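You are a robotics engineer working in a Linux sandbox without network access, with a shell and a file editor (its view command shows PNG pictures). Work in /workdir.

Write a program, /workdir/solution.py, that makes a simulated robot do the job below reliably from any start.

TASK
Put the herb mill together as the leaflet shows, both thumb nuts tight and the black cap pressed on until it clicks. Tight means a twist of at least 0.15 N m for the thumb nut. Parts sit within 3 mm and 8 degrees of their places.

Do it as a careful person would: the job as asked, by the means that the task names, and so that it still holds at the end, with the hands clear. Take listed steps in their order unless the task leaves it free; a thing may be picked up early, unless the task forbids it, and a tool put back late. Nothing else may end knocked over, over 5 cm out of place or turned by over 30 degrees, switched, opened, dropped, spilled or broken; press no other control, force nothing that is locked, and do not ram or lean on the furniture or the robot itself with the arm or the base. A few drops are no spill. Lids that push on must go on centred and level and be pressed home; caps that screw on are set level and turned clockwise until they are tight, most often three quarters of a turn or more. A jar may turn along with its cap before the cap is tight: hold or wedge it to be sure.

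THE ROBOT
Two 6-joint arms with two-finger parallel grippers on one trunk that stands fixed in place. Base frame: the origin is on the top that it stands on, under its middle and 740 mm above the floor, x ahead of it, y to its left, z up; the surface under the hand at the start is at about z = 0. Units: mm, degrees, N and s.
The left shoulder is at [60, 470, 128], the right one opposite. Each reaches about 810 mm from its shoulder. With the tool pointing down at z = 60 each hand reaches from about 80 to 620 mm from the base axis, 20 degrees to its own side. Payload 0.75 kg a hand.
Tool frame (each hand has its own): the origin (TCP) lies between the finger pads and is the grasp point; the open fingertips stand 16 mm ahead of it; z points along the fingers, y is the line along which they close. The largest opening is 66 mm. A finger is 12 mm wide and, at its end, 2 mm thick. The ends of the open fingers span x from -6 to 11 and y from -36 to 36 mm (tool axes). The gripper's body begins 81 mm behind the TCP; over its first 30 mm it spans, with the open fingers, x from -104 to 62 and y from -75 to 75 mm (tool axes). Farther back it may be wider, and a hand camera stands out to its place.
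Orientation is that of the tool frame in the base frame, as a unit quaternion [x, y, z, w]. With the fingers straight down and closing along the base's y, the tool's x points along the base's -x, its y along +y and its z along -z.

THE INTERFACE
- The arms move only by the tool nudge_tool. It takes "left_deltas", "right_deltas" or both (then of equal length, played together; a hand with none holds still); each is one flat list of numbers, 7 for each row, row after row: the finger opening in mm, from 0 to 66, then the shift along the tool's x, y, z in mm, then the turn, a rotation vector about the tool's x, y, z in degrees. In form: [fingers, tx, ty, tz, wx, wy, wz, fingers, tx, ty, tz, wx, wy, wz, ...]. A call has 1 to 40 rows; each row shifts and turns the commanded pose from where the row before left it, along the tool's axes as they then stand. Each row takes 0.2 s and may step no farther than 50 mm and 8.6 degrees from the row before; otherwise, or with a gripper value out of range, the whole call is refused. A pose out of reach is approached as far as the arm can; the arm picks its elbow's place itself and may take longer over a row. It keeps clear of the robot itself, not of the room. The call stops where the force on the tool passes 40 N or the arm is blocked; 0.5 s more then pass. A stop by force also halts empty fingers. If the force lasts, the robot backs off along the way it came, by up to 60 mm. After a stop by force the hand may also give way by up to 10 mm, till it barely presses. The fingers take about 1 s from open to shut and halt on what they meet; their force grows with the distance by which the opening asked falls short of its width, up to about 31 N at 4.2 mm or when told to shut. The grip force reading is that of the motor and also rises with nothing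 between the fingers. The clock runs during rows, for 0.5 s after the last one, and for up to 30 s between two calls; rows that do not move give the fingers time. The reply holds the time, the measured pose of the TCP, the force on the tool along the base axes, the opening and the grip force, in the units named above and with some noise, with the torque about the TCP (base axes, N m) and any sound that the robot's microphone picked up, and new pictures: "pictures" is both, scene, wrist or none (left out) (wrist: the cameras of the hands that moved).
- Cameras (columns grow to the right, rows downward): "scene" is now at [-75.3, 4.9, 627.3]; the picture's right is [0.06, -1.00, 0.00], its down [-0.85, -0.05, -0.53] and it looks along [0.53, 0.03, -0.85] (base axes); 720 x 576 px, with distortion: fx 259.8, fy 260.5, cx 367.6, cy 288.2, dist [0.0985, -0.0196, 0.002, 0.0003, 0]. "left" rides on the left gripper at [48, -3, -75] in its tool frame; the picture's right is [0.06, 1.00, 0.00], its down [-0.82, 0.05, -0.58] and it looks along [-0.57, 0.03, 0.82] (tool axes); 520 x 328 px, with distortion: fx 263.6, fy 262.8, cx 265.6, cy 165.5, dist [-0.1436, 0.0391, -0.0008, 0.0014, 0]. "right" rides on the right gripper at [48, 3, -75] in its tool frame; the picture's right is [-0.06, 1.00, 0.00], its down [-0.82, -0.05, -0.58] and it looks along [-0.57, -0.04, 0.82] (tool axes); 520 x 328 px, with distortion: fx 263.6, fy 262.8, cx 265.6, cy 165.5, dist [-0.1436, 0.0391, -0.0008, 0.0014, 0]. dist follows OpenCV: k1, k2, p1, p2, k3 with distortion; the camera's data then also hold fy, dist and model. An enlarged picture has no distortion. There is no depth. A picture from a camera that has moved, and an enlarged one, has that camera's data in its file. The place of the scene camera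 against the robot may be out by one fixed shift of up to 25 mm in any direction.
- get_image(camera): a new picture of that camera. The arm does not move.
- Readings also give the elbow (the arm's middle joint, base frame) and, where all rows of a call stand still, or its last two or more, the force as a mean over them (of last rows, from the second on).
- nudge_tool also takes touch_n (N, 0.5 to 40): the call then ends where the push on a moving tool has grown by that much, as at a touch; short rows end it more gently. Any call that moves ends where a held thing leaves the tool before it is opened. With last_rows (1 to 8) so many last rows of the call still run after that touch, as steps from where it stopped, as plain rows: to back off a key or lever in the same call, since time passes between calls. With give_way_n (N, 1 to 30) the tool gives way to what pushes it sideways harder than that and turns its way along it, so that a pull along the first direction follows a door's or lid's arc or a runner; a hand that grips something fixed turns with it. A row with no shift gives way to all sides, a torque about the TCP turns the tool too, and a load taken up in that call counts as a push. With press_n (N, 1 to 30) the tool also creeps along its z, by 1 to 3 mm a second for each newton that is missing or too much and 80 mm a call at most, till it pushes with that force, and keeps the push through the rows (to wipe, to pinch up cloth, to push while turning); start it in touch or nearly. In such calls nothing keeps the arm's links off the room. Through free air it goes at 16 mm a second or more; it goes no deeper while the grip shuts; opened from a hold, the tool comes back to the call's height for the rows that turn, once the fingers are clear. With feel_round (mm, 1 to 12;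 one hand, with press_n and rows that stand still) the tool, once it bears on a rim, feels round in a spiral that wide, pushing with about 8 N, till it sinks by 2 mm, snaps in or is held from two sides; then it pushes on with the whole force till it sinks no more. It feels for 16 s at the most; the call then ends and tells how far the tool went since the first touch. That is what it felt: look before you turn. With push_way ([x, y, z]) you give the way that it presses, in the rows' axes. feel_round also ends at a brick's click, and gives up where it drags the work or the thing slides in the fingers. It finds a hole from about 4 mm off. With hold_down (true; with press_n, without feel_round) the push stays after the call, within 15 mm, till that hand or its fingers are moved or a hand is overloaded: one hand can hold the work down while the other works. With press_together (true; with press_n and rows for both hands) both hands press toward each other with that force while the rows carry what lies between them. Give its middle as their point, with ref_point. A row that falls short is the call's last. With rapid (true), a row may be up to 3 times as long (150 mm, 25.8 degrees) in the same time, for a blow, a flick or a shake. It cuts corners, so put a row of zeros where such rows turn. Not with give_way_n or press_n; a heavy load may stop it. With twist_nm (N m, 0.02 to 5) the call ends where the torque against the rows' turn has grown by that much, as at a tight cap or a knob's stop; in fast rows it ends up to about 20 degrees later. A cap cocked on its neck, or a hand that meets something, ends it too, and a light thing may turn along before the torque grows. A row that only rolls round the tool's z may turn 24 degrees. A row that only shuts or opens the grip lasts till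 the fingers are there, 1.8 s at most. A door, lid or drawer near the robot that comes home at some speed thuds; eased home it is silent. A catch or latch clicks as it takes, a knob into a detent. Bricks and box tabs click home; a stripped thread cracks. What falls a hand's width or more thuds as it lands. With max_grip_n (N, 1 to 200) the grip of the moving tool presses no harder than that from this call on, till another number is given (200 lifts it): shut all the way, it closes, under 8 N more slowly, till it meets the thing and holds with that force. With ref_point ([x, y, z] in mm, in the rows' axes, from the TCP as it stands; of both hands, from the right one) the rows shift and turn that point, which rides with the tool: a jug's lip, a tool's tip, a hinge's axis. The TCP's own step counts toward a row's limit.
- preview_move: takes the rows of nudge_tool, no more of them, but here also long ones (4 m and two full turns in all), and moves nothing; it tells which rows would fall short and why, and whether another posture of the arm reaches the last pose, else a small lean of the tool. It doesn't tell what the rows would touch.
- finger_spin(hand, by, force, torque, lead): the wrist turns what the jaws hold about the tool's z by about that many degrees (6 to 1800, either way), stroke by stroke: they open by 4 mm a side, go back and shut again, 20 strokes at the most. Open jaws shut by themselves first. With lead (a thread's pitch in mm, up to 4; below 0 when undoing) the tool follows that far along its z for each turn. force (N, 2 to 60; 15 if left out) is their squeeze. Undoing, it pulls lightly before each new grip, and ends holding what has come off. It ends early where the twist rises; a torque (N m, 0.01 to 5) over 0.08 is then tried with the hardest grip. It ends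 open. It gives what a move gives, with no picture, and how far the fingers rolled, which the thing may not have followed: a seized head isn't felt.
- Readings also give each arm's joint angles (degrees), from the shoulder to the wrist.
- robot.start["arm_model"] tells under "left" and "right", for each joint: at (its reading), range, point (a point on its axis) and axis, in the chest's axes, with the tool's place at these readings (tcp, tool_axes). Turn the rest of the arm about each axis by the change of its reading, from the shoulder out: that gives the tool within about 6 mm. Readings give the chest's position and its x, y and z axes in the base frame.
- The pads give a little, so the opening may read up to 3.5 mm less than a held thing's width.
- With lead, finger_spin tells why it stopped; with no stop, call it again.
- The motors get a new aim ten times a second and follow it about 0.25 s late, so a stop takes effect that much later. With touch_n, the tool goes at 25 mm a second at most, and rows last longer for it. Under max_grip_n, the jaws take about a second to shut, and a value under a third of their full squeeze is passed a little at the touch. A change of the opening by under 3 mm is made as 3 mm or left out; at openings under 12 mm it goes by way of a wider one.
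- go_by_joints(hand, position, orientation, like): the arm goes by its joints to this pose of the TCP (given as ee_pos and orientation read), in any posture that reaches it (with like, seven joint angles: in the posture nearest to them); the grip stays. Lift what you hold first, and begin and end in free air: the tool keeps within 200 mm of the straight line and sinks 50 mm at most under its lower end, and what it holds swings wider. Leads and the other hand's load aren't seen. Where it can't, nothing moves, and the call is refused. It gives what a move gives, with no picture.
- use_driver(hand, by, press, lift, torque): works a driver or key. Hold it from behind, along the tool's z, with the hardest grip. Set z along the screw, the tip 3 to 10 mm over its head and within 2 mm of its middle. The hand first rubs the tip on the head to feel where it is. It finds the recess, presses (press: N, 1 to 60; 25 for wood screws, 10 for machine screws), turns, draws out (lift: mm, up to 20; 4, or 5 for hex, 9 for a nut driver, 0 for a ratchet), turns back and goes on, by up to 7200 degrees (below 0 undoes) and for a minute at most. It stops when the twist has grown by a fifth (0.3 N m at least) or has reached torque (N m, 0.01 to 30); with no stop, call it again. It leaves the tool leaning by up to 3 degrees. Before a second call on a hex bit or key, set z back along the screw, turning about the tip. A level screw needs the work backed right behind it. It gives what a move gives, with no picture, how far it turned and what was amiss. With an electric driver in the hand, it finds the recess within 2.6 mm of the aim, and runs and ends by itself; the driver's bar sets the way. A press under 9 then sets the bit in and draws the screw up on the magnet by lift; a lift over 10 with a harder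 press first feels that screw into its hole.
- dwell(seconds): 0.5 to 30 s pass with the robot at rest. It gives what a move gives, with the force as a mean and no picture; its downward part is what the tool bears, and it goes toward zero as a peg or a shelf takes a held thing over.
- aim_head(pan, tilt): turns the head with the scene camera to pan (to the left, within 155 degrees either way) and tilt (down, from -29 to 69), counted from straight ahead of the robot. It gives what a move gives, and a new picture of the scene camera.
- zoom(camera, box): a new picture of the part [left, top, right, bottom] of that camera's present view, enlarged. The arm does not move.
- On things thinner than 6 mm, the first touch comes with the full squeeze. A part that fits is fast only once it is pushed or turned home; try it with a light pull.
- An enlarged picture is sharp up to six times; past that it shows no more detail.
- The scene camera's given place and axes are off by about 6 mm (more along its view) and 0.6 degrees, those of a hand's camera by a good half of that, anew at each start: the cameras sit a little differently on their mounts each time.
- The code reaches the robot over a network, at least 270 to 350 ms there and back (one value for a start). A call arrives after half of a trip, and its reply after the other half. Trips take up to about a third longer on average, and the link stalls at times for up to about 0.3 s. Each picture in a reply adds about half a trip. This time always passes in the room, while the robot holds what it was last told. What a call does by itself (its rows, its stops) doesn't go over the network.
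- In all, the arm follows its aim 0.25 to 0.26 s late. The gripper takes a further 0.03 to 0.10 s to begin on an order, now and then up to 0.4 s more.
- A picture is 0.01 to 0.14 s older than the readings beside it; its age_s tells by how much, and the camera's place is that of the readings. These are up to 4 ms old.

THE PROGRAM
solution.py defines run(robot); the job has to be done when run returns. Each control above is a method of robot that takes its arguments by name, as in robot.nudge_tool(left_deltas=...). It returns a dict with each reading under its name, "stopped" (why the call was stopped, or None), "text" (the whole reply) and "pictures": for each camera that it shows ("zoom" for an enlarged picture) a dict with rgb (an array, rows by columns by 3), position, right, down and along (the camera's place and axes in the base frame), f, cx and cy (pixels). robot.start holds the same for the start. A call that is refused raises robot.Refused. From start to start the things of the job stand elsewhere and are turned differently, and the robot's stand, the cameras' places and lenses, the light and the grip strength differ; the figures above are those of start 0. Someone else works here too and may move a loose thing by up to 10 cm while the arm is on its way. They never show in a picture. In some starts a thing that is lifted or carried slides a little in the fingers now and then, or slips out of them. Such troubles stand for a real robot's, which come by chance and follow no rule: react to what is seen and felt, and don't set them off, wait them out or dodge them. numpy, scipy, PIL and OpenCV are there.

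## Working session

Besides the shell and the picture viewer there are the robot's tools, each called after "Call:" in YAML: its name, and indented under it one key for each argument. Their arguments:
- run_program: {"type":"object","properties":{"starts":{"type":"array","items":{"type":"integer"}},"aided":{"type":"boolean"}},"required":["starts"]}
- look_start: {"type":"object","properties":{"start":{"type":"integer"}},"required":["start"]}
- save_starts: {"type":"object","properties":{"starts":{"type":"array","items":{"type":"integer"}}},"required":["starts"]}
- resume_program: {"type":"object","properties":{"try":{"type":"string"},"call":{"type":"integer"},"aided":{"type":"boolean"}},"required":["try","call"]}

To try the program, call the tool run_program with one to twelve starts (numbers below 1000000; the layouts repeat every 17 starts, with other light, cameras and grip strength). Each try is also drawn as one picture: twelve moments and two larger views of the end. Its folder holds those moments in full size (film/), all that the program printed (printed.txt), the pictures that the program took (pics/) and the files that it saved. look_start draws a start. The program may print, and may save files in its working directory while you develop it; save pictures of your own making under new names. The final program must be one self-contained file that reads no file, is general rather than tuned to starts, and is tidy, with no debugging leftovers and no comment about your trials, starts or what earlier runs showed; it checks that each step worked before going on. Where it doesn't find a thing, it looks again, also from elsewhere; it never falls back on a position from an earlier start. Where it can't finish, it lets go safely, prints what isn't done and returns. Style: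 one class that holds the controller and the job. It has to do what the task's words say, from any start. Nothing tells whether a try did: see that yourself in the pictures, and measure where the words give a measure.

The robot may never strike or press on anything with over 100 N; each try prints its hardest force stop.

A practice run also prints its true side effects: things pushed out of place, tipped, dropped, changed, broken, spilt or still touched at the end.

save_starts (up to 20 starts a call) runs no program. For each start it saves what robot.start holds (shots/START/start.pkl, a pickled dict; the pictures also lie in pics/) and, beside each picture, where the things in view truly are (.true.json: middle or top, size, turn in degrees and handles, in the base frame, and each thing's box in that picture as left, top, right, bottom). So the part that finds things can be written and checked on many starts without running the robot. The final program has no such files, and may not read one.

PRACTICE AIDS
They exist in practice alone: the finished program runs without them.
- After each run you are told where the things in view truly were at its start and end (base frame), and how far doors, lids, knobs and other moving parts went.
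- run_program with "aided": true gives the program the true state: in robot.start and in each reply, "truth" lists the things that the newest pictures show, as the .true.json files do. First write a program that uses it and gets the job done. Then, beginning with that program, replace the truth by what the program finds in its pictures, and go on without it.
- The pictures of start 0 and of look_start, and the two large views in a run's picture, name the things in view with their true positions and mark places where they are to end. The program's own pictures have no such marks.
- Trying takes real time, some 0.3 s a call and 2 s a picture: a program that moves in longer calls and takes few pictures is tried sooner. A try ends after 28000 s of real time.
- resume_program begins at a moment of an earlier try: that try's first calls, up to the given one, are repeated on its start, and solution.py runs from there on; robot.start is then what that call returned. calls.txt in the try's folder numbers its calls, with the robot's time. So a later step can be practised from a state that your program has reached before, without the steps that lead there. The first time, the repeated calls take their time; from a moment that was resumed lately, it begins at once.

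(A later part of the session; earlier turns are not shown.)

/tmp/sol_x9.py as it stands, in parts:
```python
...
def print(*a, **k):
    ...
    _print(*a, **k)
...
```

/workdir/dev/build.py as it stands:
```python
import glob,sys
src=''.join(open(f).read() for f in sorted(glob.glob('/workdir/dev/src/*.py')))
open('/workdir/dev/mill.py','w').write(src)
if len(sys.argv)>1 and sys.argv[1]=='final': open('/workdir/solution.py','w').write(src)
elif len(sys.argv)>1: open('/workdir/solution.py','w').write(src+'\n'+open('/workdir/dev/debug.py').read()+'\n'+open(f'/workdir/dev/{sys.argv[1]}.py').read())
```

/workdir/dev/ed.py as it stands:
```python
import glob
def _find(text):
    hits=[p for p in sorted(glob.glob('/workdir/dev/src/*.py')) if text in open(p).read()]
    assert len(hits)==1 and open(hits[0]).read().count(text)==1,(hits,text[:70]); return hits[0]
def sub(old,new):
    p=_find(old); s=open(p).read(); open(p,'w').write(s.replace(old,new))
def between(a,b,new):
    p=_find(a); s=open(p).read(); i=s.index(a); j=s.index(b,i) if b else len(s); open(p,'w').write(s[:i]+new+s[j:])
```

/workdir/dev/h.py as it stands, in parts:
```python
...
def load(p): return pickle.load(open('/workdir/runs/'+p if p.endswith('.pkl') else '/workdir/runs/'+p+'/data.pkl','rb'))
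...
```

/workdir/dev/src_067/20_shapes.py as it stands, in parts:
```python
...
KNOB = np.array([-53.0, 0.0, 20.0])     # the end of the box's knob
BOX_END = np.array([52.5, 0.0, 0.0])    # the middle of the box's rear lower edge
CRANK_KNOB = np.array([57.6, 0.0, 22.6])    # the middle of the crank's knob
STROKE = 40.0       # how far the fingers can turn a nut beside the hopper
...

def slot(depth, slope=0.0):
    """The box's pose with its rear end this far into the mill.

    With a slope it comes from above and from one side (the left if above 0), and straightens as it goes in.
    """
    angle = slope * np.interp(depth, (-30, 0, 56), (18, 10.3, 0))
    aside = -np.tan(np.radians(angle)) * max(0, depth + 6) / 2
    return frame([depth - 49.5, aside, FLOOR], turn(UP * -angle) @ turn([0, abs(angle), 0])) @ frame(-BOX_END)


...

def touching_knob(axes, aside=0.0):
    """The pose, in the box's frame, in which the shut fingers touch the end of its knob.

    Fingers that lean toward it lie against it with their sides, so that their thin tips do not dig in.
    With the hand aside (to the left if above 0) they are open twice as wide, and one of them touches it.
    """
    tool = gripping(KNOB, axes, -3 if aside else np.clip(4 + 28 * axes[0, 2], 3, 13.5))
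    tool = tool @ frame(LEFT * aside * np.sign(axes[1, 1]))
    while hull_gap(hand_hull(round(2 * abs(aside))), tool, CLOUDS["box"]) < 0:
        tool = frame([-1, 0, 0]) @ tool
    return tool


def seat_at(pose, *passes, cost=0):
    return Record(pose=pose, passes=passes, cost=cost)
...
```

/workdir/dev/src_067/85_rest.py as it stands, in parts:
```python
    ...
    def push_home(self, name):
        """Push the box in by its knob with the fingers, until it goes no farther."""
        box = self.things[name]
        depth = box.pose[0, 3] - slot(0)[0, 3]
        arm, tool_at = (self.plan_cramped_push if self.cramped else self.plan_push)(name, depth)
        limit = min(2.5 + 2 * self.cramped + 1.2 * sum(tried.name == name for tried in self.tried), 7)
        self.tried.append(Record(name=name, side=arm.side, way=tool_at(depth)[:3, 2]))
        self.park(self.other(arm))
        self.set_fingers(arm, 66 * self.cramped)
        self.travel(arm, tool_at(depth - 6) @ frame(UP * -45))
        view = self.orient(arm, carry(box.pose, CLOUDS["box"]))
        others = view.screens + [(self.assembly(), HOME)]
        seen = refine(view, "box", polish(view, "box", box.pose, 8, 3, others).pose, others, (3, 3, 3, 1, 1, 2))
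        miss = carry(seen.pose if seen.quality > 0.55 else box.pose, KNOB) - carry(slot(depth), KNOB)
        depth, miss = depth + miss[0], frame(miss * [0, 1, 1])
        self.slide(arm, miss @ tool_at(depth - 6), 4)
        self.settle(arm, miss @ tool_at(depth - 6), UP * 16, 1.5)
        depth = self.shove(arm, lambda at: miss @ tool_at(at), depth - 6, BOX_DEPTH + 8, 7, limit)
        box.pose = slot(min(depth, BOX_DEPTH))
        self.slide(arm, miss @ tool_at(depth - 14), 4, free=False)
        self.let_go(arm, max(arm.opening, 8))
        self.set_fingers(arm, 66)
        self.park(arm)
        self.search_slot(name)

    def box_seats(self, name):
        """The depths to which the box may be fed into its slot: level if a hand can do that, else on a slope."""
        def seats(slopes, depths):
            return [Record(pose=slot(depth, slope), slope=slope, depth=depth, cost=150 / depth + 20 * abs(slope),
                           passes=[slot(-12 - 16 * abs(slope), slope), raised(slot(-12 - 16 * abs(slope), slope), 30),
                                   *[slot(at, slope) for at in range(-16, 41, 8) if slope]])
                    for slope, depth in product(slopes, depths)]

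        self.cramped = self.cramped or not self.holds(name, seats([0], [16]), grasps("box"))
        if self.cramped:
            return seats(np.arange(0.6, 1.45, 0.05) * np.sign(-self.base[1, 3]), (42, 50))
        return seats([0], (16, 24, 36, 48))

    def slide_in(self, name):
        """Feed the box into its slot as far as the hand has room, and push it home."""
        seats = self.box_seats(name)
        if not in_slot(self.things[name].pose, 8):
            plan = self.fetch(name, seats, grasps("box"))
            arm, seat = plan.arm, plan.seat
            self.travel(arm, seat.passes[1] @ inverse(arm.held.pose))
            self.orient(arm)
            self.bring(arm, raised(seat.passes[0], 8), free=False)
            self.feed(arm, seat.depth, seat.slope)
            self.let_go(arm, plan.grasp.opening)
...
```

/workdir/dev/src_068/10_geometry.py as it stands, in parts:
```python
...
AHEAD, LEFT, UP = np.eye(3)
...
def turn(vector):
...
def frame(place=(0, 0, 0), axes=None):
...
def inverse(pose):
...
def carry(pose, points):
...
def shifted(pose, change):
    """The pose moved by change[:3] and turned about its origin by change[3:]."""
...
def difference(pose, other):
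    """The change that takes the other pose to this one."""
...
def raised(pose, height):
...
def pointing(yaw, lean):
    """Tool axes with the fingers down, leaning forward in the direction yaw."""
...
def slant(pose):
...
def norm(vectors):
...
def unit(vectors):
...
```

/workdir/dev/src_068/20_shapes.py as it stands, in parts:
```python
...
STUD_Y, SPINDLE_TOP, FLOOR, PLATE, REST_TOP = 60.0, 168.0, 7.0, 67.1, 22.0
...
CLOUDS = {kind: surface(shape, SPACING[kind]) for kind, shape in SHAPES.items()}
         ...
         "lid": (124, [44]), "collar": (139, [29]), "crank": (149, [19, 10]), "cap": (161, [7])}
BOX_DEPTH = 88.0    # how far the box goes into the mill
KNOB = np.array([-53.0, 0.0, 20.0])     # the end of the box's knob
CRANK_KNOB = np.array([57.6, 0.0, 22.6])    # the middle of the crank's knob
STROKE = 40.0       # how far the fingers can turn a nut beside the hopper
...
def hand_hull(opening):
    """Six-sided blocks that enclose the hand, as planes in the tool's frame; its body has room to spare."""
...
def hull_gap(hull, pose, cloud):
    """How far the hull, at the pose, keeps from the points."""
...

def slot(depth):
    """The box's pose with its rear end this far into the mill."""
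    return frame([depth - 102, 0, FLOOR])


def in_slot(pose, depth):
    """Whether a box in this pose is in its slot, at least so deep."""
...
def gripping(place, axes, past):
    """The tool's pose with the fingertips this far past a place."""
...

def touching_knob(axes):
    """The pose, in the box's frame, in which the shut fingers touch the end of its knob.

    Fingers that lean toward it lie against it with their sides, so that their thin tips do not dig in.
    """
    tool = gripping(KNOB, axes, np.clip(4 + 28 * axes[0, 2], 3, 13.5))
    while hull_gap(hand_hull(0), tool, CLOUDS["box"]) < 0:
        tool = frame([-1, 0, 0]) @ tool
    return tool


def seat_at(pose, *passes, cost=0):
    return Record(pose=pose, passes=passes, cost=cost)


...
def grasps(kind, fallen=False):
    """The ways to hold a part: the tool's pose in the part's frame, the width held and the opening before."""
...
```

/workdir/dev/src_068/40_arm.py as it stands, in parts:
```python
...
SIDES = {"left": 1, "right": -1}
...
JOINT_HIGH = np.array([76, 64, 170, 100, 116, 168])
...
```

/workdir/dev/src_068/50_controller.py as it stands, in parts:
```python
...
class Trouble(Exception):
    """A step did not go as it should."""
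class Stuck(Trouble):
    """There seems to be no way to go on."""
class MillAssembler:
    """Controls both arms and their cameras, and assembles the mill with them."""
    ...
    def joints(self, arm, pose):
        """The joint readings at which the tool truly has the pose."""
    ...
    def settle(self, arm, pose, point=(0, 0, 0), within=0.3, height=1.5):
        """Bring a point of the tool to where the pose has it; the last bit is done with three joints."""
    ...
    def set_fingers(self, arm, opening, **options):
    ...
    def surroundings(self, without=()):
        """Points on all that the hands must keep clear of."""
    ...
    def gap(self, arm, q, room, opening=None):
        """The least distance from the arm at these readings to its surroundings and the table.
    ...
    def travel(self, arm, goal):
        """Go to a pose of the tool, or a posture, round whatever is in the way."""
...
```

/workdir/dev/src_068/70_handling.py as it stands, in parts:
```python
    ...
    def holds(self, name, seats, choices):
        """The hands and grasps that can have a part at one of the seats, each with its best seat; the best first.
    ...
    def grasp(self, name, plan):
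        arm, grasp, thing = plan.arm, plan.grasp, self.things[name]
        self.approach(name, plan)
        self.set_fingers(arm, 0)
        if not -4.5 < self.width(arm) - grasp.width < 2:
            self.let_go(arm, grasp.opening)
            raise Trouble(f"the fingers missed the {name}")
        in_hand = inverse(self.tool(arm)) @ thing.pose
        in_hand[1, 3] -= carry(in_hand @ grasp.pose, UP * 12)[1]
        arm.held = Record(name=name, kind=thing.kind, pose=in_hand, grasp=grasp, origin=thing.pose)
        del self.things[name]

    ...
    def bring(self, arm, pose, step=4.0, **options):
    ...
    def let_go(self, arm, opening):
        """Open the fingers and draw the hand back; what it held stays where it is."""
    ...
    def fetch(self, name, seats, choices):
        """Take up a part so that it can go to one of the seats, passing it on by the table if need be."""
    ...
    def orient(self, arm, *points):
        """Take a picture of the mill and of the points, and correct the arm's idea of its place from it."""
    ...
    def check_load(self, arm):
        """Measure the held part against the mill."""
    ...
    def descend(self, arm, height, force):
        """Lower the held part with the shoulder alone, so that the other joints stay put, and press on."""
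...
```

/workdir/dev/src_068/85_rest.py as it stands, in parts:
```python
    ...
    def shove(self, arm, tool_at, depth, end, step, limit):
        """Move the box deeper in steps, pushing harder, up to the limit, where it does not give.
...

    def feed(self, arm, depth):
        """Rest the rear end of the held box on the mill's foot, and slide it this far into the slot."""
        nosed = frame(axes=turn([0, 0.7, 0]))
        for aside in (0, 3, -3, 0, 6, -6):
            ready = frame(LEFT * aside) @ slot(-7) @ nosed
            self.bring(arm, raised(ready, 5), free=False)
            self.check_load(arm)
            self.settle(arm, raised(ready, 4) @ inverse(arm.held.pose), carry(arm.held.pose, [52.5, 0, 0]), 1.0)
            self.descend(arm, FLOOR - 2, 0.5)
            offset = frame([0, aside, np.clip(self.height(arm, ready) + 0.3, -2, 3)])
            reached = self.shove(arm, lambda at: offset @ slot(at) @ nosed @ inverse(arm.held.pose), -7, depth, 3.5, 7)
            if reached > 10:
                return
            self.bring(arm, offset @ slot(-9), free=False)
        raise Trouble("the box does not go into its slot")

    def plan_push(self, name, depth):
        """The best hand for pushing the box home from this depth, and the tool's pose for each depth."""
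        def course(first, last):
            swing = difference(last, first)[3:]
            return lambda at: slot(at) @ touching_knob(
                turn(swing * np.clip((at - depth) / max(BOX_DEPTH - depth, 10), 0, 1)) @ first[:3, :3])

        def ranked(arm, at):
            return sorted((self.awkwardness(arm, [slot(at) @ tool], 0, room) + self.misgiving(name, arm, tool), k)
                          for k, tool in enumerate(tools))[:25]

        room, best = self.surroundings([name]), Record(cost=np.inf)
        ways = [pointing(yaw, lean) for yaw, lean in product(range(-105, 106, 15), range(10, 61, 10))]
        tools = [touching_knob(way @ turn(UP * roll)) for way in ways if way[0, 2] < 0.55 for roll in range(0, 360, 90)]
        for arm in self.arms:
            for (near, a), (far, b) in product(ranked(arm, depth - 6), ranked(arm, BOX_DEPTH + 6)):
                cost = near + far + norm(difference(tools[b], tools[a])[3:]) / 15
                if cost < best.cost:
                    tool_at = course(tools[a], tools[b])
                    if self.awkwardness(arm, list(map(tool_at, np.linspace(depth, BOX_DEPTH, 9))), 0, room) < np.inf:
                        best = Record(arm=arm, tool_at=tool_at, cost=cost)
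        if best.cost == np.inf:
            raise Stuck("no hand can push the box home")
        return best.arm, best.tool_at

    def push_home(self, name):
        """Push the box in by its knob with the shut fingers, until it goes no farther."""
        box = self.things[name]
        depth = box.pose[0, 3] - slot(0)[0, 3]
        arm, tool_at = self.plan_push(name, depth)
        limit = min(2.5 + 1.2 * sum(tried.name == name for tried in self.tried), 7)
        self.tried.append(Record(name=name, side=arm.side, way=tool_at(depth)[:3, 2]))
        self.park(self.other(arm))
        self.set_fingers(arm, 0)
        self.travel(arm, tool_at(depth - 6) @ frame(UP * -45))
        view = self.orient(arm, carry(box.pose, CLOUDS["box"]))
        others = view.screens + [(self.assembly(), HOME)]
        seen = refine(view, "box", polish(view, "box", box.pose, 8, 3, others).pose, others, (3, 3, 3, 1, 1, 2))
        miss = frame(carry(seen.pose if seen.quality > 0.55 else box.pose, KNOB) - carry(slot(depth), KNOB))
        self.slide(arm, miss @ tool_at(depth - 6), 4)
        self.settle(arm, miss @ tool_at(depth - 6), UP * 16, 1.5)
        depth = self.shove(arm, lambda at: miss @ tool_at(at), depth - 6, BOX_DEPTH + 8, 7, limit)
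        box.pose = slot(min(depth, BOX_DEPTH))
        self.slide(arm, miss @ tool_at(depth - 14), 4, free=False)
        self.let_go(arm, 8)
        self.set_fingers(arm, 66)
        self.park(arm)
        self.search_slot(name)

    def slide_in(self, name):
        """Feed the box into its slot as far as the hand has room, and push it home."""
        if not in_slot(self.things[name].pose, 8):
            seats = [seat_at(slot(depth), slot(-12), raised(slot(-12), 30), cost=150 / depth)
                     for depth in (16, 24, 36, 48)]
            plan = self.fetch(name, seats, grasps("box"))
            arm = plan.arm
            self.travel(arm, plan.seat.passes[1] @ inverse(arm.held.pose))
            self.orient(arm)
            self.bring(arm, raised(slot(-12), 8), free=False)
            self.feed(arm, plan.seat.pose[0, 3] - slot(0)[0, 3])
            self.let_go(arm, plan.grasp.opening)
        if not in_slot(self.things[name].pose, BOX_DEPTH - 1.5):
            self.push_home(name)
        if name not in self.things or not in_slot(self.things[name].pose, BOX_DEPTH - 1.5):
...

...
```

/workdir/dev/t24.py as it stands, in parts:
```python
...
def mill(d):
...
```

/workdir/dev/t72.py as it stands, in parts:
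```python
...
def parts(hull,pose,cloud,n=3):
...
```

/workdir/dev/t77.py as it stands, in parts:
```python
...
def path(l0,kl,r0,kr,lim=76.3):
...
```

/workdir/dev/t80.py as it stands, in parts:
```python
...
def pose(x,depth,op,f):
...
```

```bash
cd /workdir/dev; cat > t81.py <<'E'
from h import *
from t72 import parts
m=MillAssembler.__new__(MillAssembler); vars(m).update(load('064_start93/st/cap.pkl')); room=m.surroundings(['box']); a=m.arms[0]
END=np.array([52.5,0,0])
def sl(d,p,y): return frame([d-49.5,0,FLOOR],turn(UP*-y)@turn([0,p,0]))@frame(-END)
for G in grasps('box'):
  if G.width<10 and G.pose[1,2]<0 and 30<180-slant(G.pose)<65:
    o='y%.0f lean %.0f cam %.1f'%(carry(G.pose,UP*12)[1],180-slant(G.pose),G.pose[2,0])
    for d,p in ((-20,20),(-20,16),(-8,18),(0,17),(6,13.5),(10,10.5),(16,8),(24,6)):
        ys=np.arange(-4,30,1.); qs=np.array([m.joints(a,sl(d,p,y)@G.pose) for y in ys]); y=np.interp(-76.2,-qs[:,0],ys); T=sl(d,p,y)@G.pose; q=m.joints(a,T)
        o+=' |%d: y%.1f g%.1f'%(d,y,m.gap(a,q,room,7))
    print(o,q.round(),parts(hand_hull(7),T,room.cloud,1)[0][0])
E
python3 t81.py
```

```text
y-14 lean 49 cam 0.8 |-20: y9.7 g5.7 |-20: y14.5 g8.4 |-8: y7.5 g4.6 |0: y5.7 g3.3 |6: y7.6 g2.7 |10: y9.5 g3.3 |16: y10.0 g3.0 |24: y9.3 g1.4 [ 76.   1. 141. 104.  21.  58.] rail
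y-14 lean 42 cam 0.7 |-20: y10.6 g0.5 |-20: y16.6 g3.3 |-8: y8.3 g-2.0 |0: y6.3 g-3.8 |6: y8.9 g-3.3 |10: y11.4 g-2.9 |16: y12.3 g-2.4 |24: y11.7 g-3.2 [ 76.   1. 137.  72.  20.  88.] rail
y0 lean 42 cam 0.7 |-20: y8.0 g7.9 |-20: y13.5 g8.9 |-8: y6.0 g6.1 |0: y4.2 g5.1 |6: y6.6 g4.1 |10: y9.0 g4.4 |16: y9.8 g3.7 |24: y9.3 g3.6 [ 76.  -1. 139.  74.  19.  87.] rail
y-14 lean 35 cam 0.6 |-20: y12.8 g-3.0 |-20: y20.4 g1.3 |-8: y10.2 g-4.8 |0: y7.9 g-5.4 |6: y11.4 g-5.4 |10: y14.6 g-4.8 |16: y15.8 g-4.5 |24: y15.2 g-4.8 [ 76.   1. 132.  47.  26. 109.] rail
y0 lean 35 cam 0.6 |-20: y9.4 g1.1 |-20: y16.3 g4.0 |-8: y7.2 g0.4 |0: y5.3 g0.1 |6: y8.5 g0.2 |10: y11.5 g0.7 |16: y12.6 g1.4 |24: y12.2 g0.8 [ 76.  -1. 134.  47.  24. 111.] rail
y-14 lean 35 cam -0.6 |-20: y12.8 g-3.0 |-20: y20.4 g1.3 |-8: y10.2 g-4.8 |0: y7.9 g-5.4 |6: y11.4 g-5.4 |10: y14.6 g-4.8 |16: y15.8 g-4.5 |24: y15.2 g-4.8 [ 76.   1. 132.  47.  26. -71.] rail
y-14 lean 42 cam -0.7 |-20: y10.6 g0.5 |-20: y16.6 g3.3 |-8: y8.3 g-2.0 |0: y6.3 g-3.8 |6: y8.9 g-3.3 |10: y11.4 g-2.9 |16: y12.3 g-2.4 |24: y11.7 g-3.2 [ 76.   1. 137.  72.  20. -92.] rail
y-14 lean 49 cam -0.8 |-20: y9.7 g5.7 |-20: y14.5 g8.4 |-8: y7.5 g4.6 |0: y5.7 g3.3 |6: y7.6 g2.7 |10: y9.5 g3.3 |16: y10.0 g3.0 |24: y9.3 g1.4 [  76.    1.  141.  104.   21. -122.] rail
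```

```bash
cd /workdir/dev; cat > /tmp/e3.py <<'E'
import sys; sys.path.insert(0,'/workdir/dev')
from ed import *
sub("KNOB = np.array([-53.0","BOX_END = np.array([52.5, 0.0, 0.0])    # the middle of the box's rear lower edge\nKNOB = np.array([-53.0") if False else None
sub("BOX_DEPTH = 88.0    # how far the box goes into the mill\n","BOX_DEPTH = 88.0    # how far the box goes into the mill\nBOX_END = np.array([52.5, 0.0, 0.0])    # the middle of the box's rear lower edge\n")
sub('''def slot(depth):
    """The box's pose with its rear end this far into the mill."""
    return frame([depth - 102, 0, FLOOR])
''','''def slot(depth, slope=0.0):
    """The box's pose with its rear end this far into the mill.

    With a slope it comes from above and from one side (the left if above 0), and straightens as it goes in.
    """
    angle = slope * np.interp(depth, (-30, 0, 8, 36), (21.5, 12.5, 11, 0))
    aside = -np.tan(np.radians(angle)) * max(0, depth + 6) / 2
    return frame([depth - 49.5, aside, FLOOR], turn(UP * -angle) @ turn([0, abs(angle), 0])) @ frame(-BOX_END)
''')
between('def touching_knob(axes):','def seat_at(','''def touching_knob(axes, aside=0.0):
    """The pose, in the box's frame, in which the shut fingers touch the end of its knob.

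    Fingers that lean toward it lie against it with their sides, so that their thin tips do not dig in.
    With the hand aside (to the left if above 0) they are open twice as wide, and one of them touches it.
    """
    tool = gripping(KNOB, axes, -3 if aside else np.clip(4 + 28 * axes[0, 2], 3, 13.5))
    tool = tool @ frame(LEFT * aside * np.sign(axes[1, 1]))
    while hull_gap(hand_hull(round(2 * abs(aside))), tool, CLOUDS["box"]) < 0:
        tool = frame([-1, 0, 0]) @ tool
    return tool


''')
between('    def feed(self, arm, depth):','    def plan_push(','''    def sparing_shoulder(self, arm, tools, spare=0.2):
        """The first pose along a row of the tool's poses that leaves the shoulder so many degrees short of its limit."""
        room = JOINT_HIGH[0] - self.joints(arm, np.array(tools))[:, 0]
        at = min(np.interp(spare, room, range(len(tools))), len(tools) - 1.001)
        return shifted(tools[int(at)], at % 1 * difference(tools[int(at) + 1], tools[int(at)]))

    def steer(self, arm, offset, depth, slope):
        """Move the sloping box on and straighten it; it twists in a light grip, as the hand cannot turn with it."""
        def tool_at(at):
            tips = offset @ slot(at, slope) @ inverse(arm.held.pose) @ frame(UP * 12)
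            axis = unit(np.cross(AHEAD, tips[:3, 2]))
            return self.sparing_shoulder(arm, [shifted(tips, np.r_[0, 0, 0, axis * angle]) @ frame(UP * -12)
                                               for angle in range(0, 21, 4)])

        end, room = depth, self.surroundings()
        while end < 46 and self.gap(arm, self.joints(arm, tool_at(end + 2)), room, 12) > 1:
            end += 2
        self.set_fingers(arm, 0, max_grip_n=8)
        try:
            depth = self.shove(arm, tool_at, depth, end, 3.5, 7)
            arm.held.pose = inverse(self.tool(arm)) @ slot(depth, slope)
        finally:
            self.set_fingers(arm, 20, max_grip_n=200)

    def feed(self, arm, depth, slope):
        """Rest the rear end of the held box on the mill's foot, and slide it this far into the slot."""
        nosed, start = frame(axes=turn([0, 0 if slope else 0.7, 0])), -7 - 13 * abs(slope)
        for aside in (0, 3, -3, 0, 6, -6):
            ready = frame(LEFT * aside) @ slot(start, slope) @ nosed
            self.bring(arm, raised(ready, 5), free=False)
            self.check_load(arm)
            self.settle(arm, raised(ready, 4) @ inverse(arm.held.pose), carry(arm.held.pose, BOX_END), 1.0)
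            self.descend(arm, ready[2, 3] - 2, 0.5)
            height = carry(self.load(arm), BOX_END)[2] - FLOOR - 1 if slope else self.height(arm, ready)
            offset = frame([0, aside, np.clip(height + 0.3, -2, 3)])
            reached = self.shove(arm, lambda at: offset @ slot(at, slope) @ nosed @ inverse(arm.held.pose),
                                 start, depth, 3.5, 7)
            if reached > min(10, depth - 2):
                if slope:
                    self.steer(arm, offset, reached, slope)
                return
            self.bring(arm, offset @ slot(start - 2, slope), free=False)
        raise Trouble("the box does not go into its slot")

''')
sub('''        """The best hand for pushing the box home from this depth, and the tool's pose for each depth."""''',
    '''        """The best way to push the box home from this depth: the hand, its opening, and its pose for each depth."""''')
sub("best = Record(arm=arm, tool_at=tool_at, cost=cost)","best = Record(arm=arm, opening=0, tool_at=tool_at, cost=cost)")
sub('''        if best.cost == np.inf:
            raise Stuck("no hand can push the box home")
        return best.arm, best.tool_at
''','''        return best if best.cost < np.inf else self.plan_side_push(name, depth)

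    def plan_side_push(self, name, depth):
        """The same for a slot close to the robot: one finger pushes, and the hand leans back over the mill.

        At the very end the shoulder is asked for more than it can give, and yields as the finger bears on the box.
        """
        def tool_at(at):
            return self.sparing_shoulder(arm, [slot(at) @ tool for tool in tools], np.interp(at, (80, 90), (0.2, -3)))

        arm, room = self.arms[int(self.base[1, 3] > 0)], self.surroundings([name])
        side = SIDES[arm.side]
        tools = [touching_knob(turn([0, back, 0]) @ pointing(-90 * side, 20 + 0.22 * back)
                               @ turn(UP * -side * (72 + 2 * back)), 33 * side) for back in range(-10, 43, 4)]
        if any(self.gap(arm, self.joints(arm, tool_at(at)), room, 66) < 0
               for at in np.linspace(depth - 6, BOX_DEPTH, 12)):
            raise Stuck("no hand can push the box home")
        return Record(arm=arm, opening=66, tool_at=tool_at)
''')
sub('"""Push the box in by its knob with the shut fingers, until it goes no farther."""','"""Push the box in by its knob, until it goes no farther."""')
sub("        arm, tool_at = self.plan_push(name, depth)\n","        plan = self.plan_push(name, depth)\n        arm, tool_at = plan.arm, plan.tool_at\n")
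sub("""        self.set_fingers(arm, 0)
        self.travel(arm, tool_at(""","""        self.set_fingers(arm, plan.opening)
        self.travel(arm, tool_at(""")
sub("""        miss = frame(carry(seen.pose if seen.quality > 0.55 else box.pose, KNOB) - carry(slot(depth), KNOB))
""","""        miss = carry(seen.pose if seen.quality > 0.55 else box.pose, KNOB) - carry(slot(depth), KNOB)
        depth, miss = depth + miss[0], frame(miss * [0, 1, 1])
""")
sub("self.let_go(arm, 8)","self.let_go(arm, max(plan.opening, 8))")
between('    def slide_in(self, name):','        if not in_slot(self.things[name].pose, BOX_DEPTH - 1.5):\n            self.push_home','''    def box_seats(self, name):
        """The depths to which the box may be fed into its slot: level if a hand can do that, else on a slope."""
        def seat(depth, slope):
            before = slot(-12 - 16 * abs(slope), slope)
            return Record(pose=slot(depth, slope), depth=depth, slope=slope, cost=150 / depth + 20 * abs(slope),
                          passes=[before, raised(before, 30), *[slot(at, slope) for at in (-16, -8, 0) if slope]])

        level = [seat(depth, 0) for depth in (16, 24, 36, 48)]
        if self.holds(name, level, grasps("box")):
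            return level
        return [seat(8, slope * np.sign(-self.base[1, 3])) for slope in np.arange(0.5, 1.11, 0.05)]

    def slide_in(self, name):
        """Feed the box into its slot as far as the hand has room, and push it home."""
        if not in_slot(self.things[name].pose, 8):
            plan = self.fetch(name, self.box_seats(name), grasps("box"))
            arm, seat = plan.arm, plan.seat
            self.travel(arm, seat.passes[1] @ inverse(arm.held.pose))
            self.orient(arm)
            self.bring(arm, raised(seat.passes[0], 8), free=False)
            self.feed(arm, seat.depth, seat.slope)
            self.let_go(arm, plan.grasp.opening)
''')
E
python3 /tmp/e3.py; python3 build.py; cat > t82.py <<'E'
from h import *
from t72 import parts
import time
m=MillAssembler.__new__(MillAssembler); vars(m).update(load('064_start93/st/cap.pkl')); room=m.surroundings(['box']); a=m.arms[0]
t=time.time(); S=m.box_seats('box'); E=m.holds('box',S,grasps('box')); print(time.time()-t)
for e in E[:3]:
    s='[y%.0f lean %.0f s%.2f d%d c%.0f]'%(carry(e.grasp.pose,UP*12)[1],180-slant(e.grasp.pose),e.seat.slope,e.seat.depth,e.cost)
    for d in range(-28,50,6):
        tips=slot(d,e.seat.slope)@e.grasp.pose@frame(UP*12); axis=unit(np.cross(AHEAD,tips[:3,2]))
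        T=m.sparing_shoulder(a,[shifted(tips,np.r_[0,0,0,axis*g])@frame(UP*-12) for g in range(0,21,4)])
        q=m.joints(a,T); s+='\n  %d: g%.1f twist %.1f %s'%(d,m.gap(a,q,room,12),norm(difference(T,tips)[3:]),q.round(1))
    print(s)
box=CLOUDS['box']
for d in (20,34,42,50,70):
    try: p=m.plan_push('box',d); print('push',d,p.opening)
    except Trouble as t: print('NOPUSH',d)
g=m.gap; m.gap=lambda *a:9; p=m.plan_side_push('box',40); m.gap=g
for d in (14,20,28,36,44,52,60,70,78,82,85,88,92,96):
    T=p.tool_at(d); q=m.joints(a,T); print(d,q.round(1),T[:3,2].round(2),parts(hand_hull(66),T,room.cloud,2),'box',parts(hand_hull(66),inverse(slot(d))@T,box,1),'back45',round(m.gap(a,m.joints(a,T@frame(UP*-45)),room,66),1),m.joints(a,T@frame(UP*-45))[0].round(1))
E
python3 t82.py
```

```text
3.125753879547119
[y0 lean 42 s0.95 d8 c52]
  -28: g3.7 twist 0.0 [ 72.2  -0.  134.8  64.5  39.3  95.8]
  -22: g4.1 twist 0.0 [ 72.8  -0.6 135.6  65.6  36.4  95.3]
  -16: g4.4 twist 0.0 [ 73.5  -1.1 136.4  66.7  33.4  94.7]
  -10: g4.7 twist 0.0 [ 74.3  -1.5 137.1  67.9  30.4  94.2]
  -4: g4.2 twist 0.0 [ 75.1  -1.7 137.7  69.2  27.3  93.6]
  2: g4.2 twist 0.0 [ 75.8  -1.7 137.9  70.4  24.7  93. ]
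  8: g3.1 twist 0.1 [ 75.8  -1.5 138.   71.1  23.3  92.3]
  14: g2.4 twist 2.4 [ 75.8  -0.7 138.   73.5  22.2  90. ]
  20: g1.3 twist 4.5 [ 75.8   0.1 137.9  75.8  21.1  87.7]
  26: g-1.2 twist 6.7 [ 75.8   0.8 137.7  77.9  20.   85.6]
  32: g-4.3 twist 8.7 [ 75.8   1.6 137.5  79.9  18.8  83.7]
  38: g-6.3 twist 9.6 [ 75.8   2.1 137.4  81.3  17.5  82.5]
  44: g-6.4 twist 7.8 [ 75.8   1.8 137.5  81.6  15.8  82.2]
[y-14 lean 49 s1.00 d8 c55]
  -28: g2.6 twist 0.0 [ 71.7   2.2 136.5  78.4  40.2  82.4]
  -22: g3.2 twist 0.0 [ 72.3   1.7 137.4  80.7  37.4  80.6]
  -16: g3.0 twist 0.0 [ 73.    1.3 138.2  83.3  34.6  78.6]
  -10: g3.4 twist 0.0 [ 73.8   0.9 139.   86.2  31.7  76.2]
  -4: g3.1 twist 0.0 [ 74.7   0.8 139.5  89.6  28.9  73.5]
  2: g3.8 twist 0.0 [ 75.3   0.8 139.8  92.8  26.5  70.9]
  8: g1.8 twist 0.0 [ 75.5   1.  139.9  94.9  25.   68.8]
  14: g0.8 twist 1.9 [ 75.8   1.7 139.9  98.6  23.8  65.1]
  20: g-1.0 twist 4.1 [ 75.8   2.6 139.7 101.8  23.1  61.7]
  26: g-2.6 twist 6.3 [ 75.8   3.4 139.5 104.7  22.4  58.5]
  32: g-5.8 twist 8.4 [ 75.8   4.3 139.2 107.8  21.7  55.2]
  38: g-9.1 twist 9.2 [ 75.8   4.8 139.1 110.6  20.7  52.4]
  44: g-11.4 twist 7.5 [ 75.8   4.6 139.2 113.2  19.3  50. ]
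[y-14 lean 49 s1.00 d8 c55]
  -28: g2.6 twist 0.0 [ 71.7   2.2 136.5  78.4  40.2 -97.6]
  -22: g3.2 twist 0.0 [ 72.3   1.7 137.4  80.7  37.4 -99.4]
  -16: g3.0 twist 0.0 [  73.     1.3  138.2   83.3   34.6 -101.4]
  -10: g3.4 twist 0.0 [  73.8    0.9  139.    86.2   31.7 -103.8]
  -4: g3.1 twist 0.0 [  74.7    0.8  139.5   89.6   28.9 -106.5]
  2: g3.8 twist 0.0 [  75.3    0.8  139.8   92.8   26.5 -109.1]
  8: g1.8 twist 0.0 [  75.5    1.   139.9   94.9   25.  -111.2]
  14: g0.8 twist 1.9 [  75.8    1.7  139.9   98.6   23.8 -114.9]
  20: g-1.0 twist 4.1 [  75.8    2.6  139.7  101.8   23.1 -118.3]
  26: g-2.6 twist 6.3 [  75.8    3.4  139.5  104.7   22.4 -121.5]
  32: g-5.8 twist 8.4 [  75.8    4.3  139.2  107.8   21.7 -124.8]
  38: g-9.1 twist 9.2 [  75.8    4.8  139.1  110.6   20.7 -127.6]
  44: g-11.4 twist 7.5 [  75.8    4.6  139.2  113.2   19.3 -130. ]
NOPUSH 20
NOPUSH 34
NOPUSH 42
NOPUSH 50
NOPUSH 70
14 [ 77.9   7.1 134.   74.   41.9  91.2] [-0.58 -0.49 -0.65] [('rail', 4.6, [-54.0, 68.0, 67.0], [-30.0, -81.0, -105.0]), ('base', 23.2, [-54.0, 68.0, 61.0], [-34.0, -84.0, -101.0])] box [('f1', 0.2, [-36.0, 29.0, 38.0], [-12.0, -49.0, -32.0])] back45 10.8 71.3
20 [ 76.7   7.3 133.7  73.1  42.7  91.1] [-0.58 -0.49 -0.65] [('rail', 1.0, [-54.0, 63.0, 67.0], [-27.0, -78.0, -100.0]), ('base', 18.8, [-54.0, 59.0, 67.0], [-23.0, -79.0, -98.0])] box [('f1', 0.2, [-36.0, 29.0, 38.0], [-12.0, -49.0, -32.0])] back45 11.5 70.2
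28 [ 75.8   7.1 133.3  70.8  42.4  88.9] [-0.57 -0.48 -0.67] [('rail', -2.1, [-54.0, 55.0, 67.0], [-24.0, -75.0, -90.0]), ('base', 13.0, [-54.0, 68.0, 61.0], [-38.0, -72.0, -92.0])] box [('f1', 0.2, [-36.0, 29.0, 38.0], [-14.0, -49.0, -31.0])] back45 7.8 69.4
36 [ 75.8   6.3 133.3  66.9  40.2  83.6] [-0.53 -0.47 -0.7 ] [('rail', 0.9, [-54.0, 47.0, 67.0], [-28.0, -72.0, -79.0]), ('base', 6.9, [-54.0, 55.0, 67.0], [-33.0, -68.0, -83.0])] box [('f1', -0.1, [-36.0, 29.0, 38.0], [-18.0, -48.0, -30.0])] back45 10.0 69.7
44 [ 75.8   5.2 133.1  60.1  37.   75.6] [-0.46 -0.45 -0.76] [('base', 4.7, [-54.0, 36.0, 67.0], [-31.0, -66.0, -64.0]), ('f1', 7.9, [-54.0, 40.0, 61.0], [-37.0, -64.0, -61.0])] box [('f1', 0.2, [-36.0, 23.0, 38.0], [-20.0, -45.0, -23.0])] back45 10.7 70.4
52 [ 75.8   4.1 132.5  48.4  32.6  65.1] [-0.35 -0.42 -0.84] [('rail', 0.5, [-26.0, 26.0, 124.0], [-24.0, -77.0, -103.0]), ('f1', 3.8, [-54.0, 28.0, 67.0], [-34.0, -51.0, -47.0])] box [('f2', 0.6, [-52.0, 3.0, 24.0], [-7.0, -37.0, 11.0])] back45 11.1 71.5
60 [ 75.8   3.8 132.   42.6  31.   61.2] [-0.3  -0.41 -0.86] [('rail', -2.2, [-31.0, 19.0, 126.0], [-24.0, -74.0, -96.0]), ('f1', 3.7, [-54.0, 15.0, 67.0], [-30.0, -53.0, -37.0])] box [('f2', 0.2, [-52.0, 2.0, 27.0], [-6.0, -37.0, 9.0])] back45 8.0 72.0
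70 [ 75.8   3.5 131.4  34.3  29.1  56.7] [-0.22 -0.39 -0.89] [('rail', -1.4, [-37.0, 6.0, 124.0], [-25.0, -75.0, -83.0]), ('back', 2.5, [5.0, 70.0, 96.0], [-83.0, -19.0, -92.0])] box [('f2', 0.5, [-52.0, 2.0, 27.0], [-7.0, -36.0, 10.0])] back45 5.2 72.8
78 [ 75.8   3.4 130.6  26.8  28.   53.6] [-0.16 -0.38 -0.91] [('f1', 1.5, [-54.0, 15.0, 67.0], [-23.0, -37.0, -28.0]), ('rail', 2.1, [-37.0, 6.0, 126.0], [-29.0, -69.0, -81.0])] box [('f2', 0.6, [-52.0, 2.0, 27.0], [-7.0, -34.0, 11.0])] back45 6.4 73.4
82 [ 76.4   3.3 130.   19.5  27.1  52.1] [-0.11 -0.36 -0.93] [('f1', 1.4, [-54.0, 12.0, 67.0], [-22.0, -36.0, -25.0]), ('back', 3.0, [3.0, 37.0, 124.0], [-72.0, -31.0, -93.0])] box [('f2', 0.5, [-52.0, 2.0, 27.0], [-7.0, -33.0, 11.0])] back45 8.1 74.6
85 [ 77.4   3.3 129.4  11.4  26.6  51.4] [-0.04 -0.35 -0.94] [('f1', 2.2, [-54.0, 9.0, 67.0], [-21.0, -35.0, -23.0]), ('f1', 3.8, [-31.0, 76.0, 58.0], [-30.0, 35.0, -39.0])] box [('f2', 0.8, [-52.0, 0.0, 27.0], [-7.0, -34.0, 12.0])] back45 3.1 76.2
88 [ 78.4   3.3 128.6   3.5  26.6  50.9] [ 0.01 -0.34 -0.94] [('f1', -1.8, [-28.0, 76.0, 58.0], [-22.0, 40.0, -35.0]), ('back', 1.4, [5.0, 16.0, 144.0], [-83.0, -29.0, -95.0])] box [('f2', 0.5, [-52.0, 0.0, 27.0], [-6.0, -33.0, 12.0])] back45 -0.1 77.8
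92 [ 79.    3.5 127.8  -3.6  27.   50. ] [ 0.07 -0.33 -0.94] [('f1', -5.4, [-24.0, 76.0, 58.0], [-12.0, 43.0, -32.0]), ('back', -1.9, [-3.0, 16.0, 149.0], [-76.0, -21.0, -97.0])] box [('f2', 0.6, [-52.0, 0.0, 27.0], [-5.0, -33.0, 13.0])] back45 -1.8 79.0
96 [ 79.    3.7 127.3  -7.1  27.3  48.9] [ 0.1  -0.32 -0.94] [('back', -6.0, [5.0, 7.0, 161.0], [-86.0, -22.0, -103.0]), ('f1', -5.6, [-16.0, 76.0, 67.0], [-13.0, 45.0, -39.0])] box [('f2', 0.1, [-52.0, -1.0, 25.0], [-5.0, -33.0, 16.0])] back45 -1.8 79.2
```

```bash
cd /workdir; cmp solution.py dev/solution_068.py && echo same; wc -l solution.py; ls runs | tail -5; ls dev dev/src
```

```text
same
2157 solution.py
068_start116
068_start117
068_start118
068_start119
069_start7
dev:
__pycache__
a.txt
a0.txt
arm.py
b.txt
b0.txt
ba.py
ba0.py
ba2.py
build.py
c.txt
core.py
d.txt
debug.py
e.py
ed.py
found.pkl
ft0.pkl
ft1.pkl
h.py
hyps0.pkl
hyps1.pkl
kin.py
lib.py
mill.py
mm.py
models.py
mon.sh
mon.txt
mont.py
mv.pkl
mv2.pkl
mv3.pkl
parts0.pkl
parts0.py
solution_068.py
src
src_043
src_046
src_051
src_052
src_055
src_057
src_061
src_062
src_064
src_067
src_068
t1.py
t10.py
t11.py
t12.py
t13.py
t14.py
t15.py
t16.py
t17.py
t18.py
t19.py
t2.py
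t20.py
t21.py
t22.py
t23.py
t24.py
t25.py
t26.py
t3.py
t30.py
t31.py
t32.py
t33.py
t34.py
t35.py
t36.py
t37.py
t38.py
t39.py
t4.py
t40.py
t41.py
t42.py
t43.py
t44.py
t45.py
t46.py
t47.py
t48.py
t49.py
t5.py
t50.py
t51.py
t52.py
t53.py
t54.py
t55.py
t56.py
t57.py
t58.py
t6.py
t60.py
t61.py
t62.py
t63.py
t64.py
t65.py
t66.py
t67.py
t68.py
t69.py
t7.py
t70.py
t71.py
t72.py
t73.py
t74.py
t75.py
t76.py
t77.py
t78.py
t79.py
t8.py
t80.py
t81.py
t82.py
t9.py
x1.py
x10.py
x11.py
x12.py
x13.py
x14.py
x15.py
x16.py
x17.py
x2.py
x3.py
x4.py
x5.py
x6.py
x7.py
x8.py
x9.py

dev/src:
10_geometry.py
20_shapes.py
30_vision.py
40_arm.py
50_controller.py
60_finding.py
70_handling.py
80_job.py
85_rest.py
90_run.py
```

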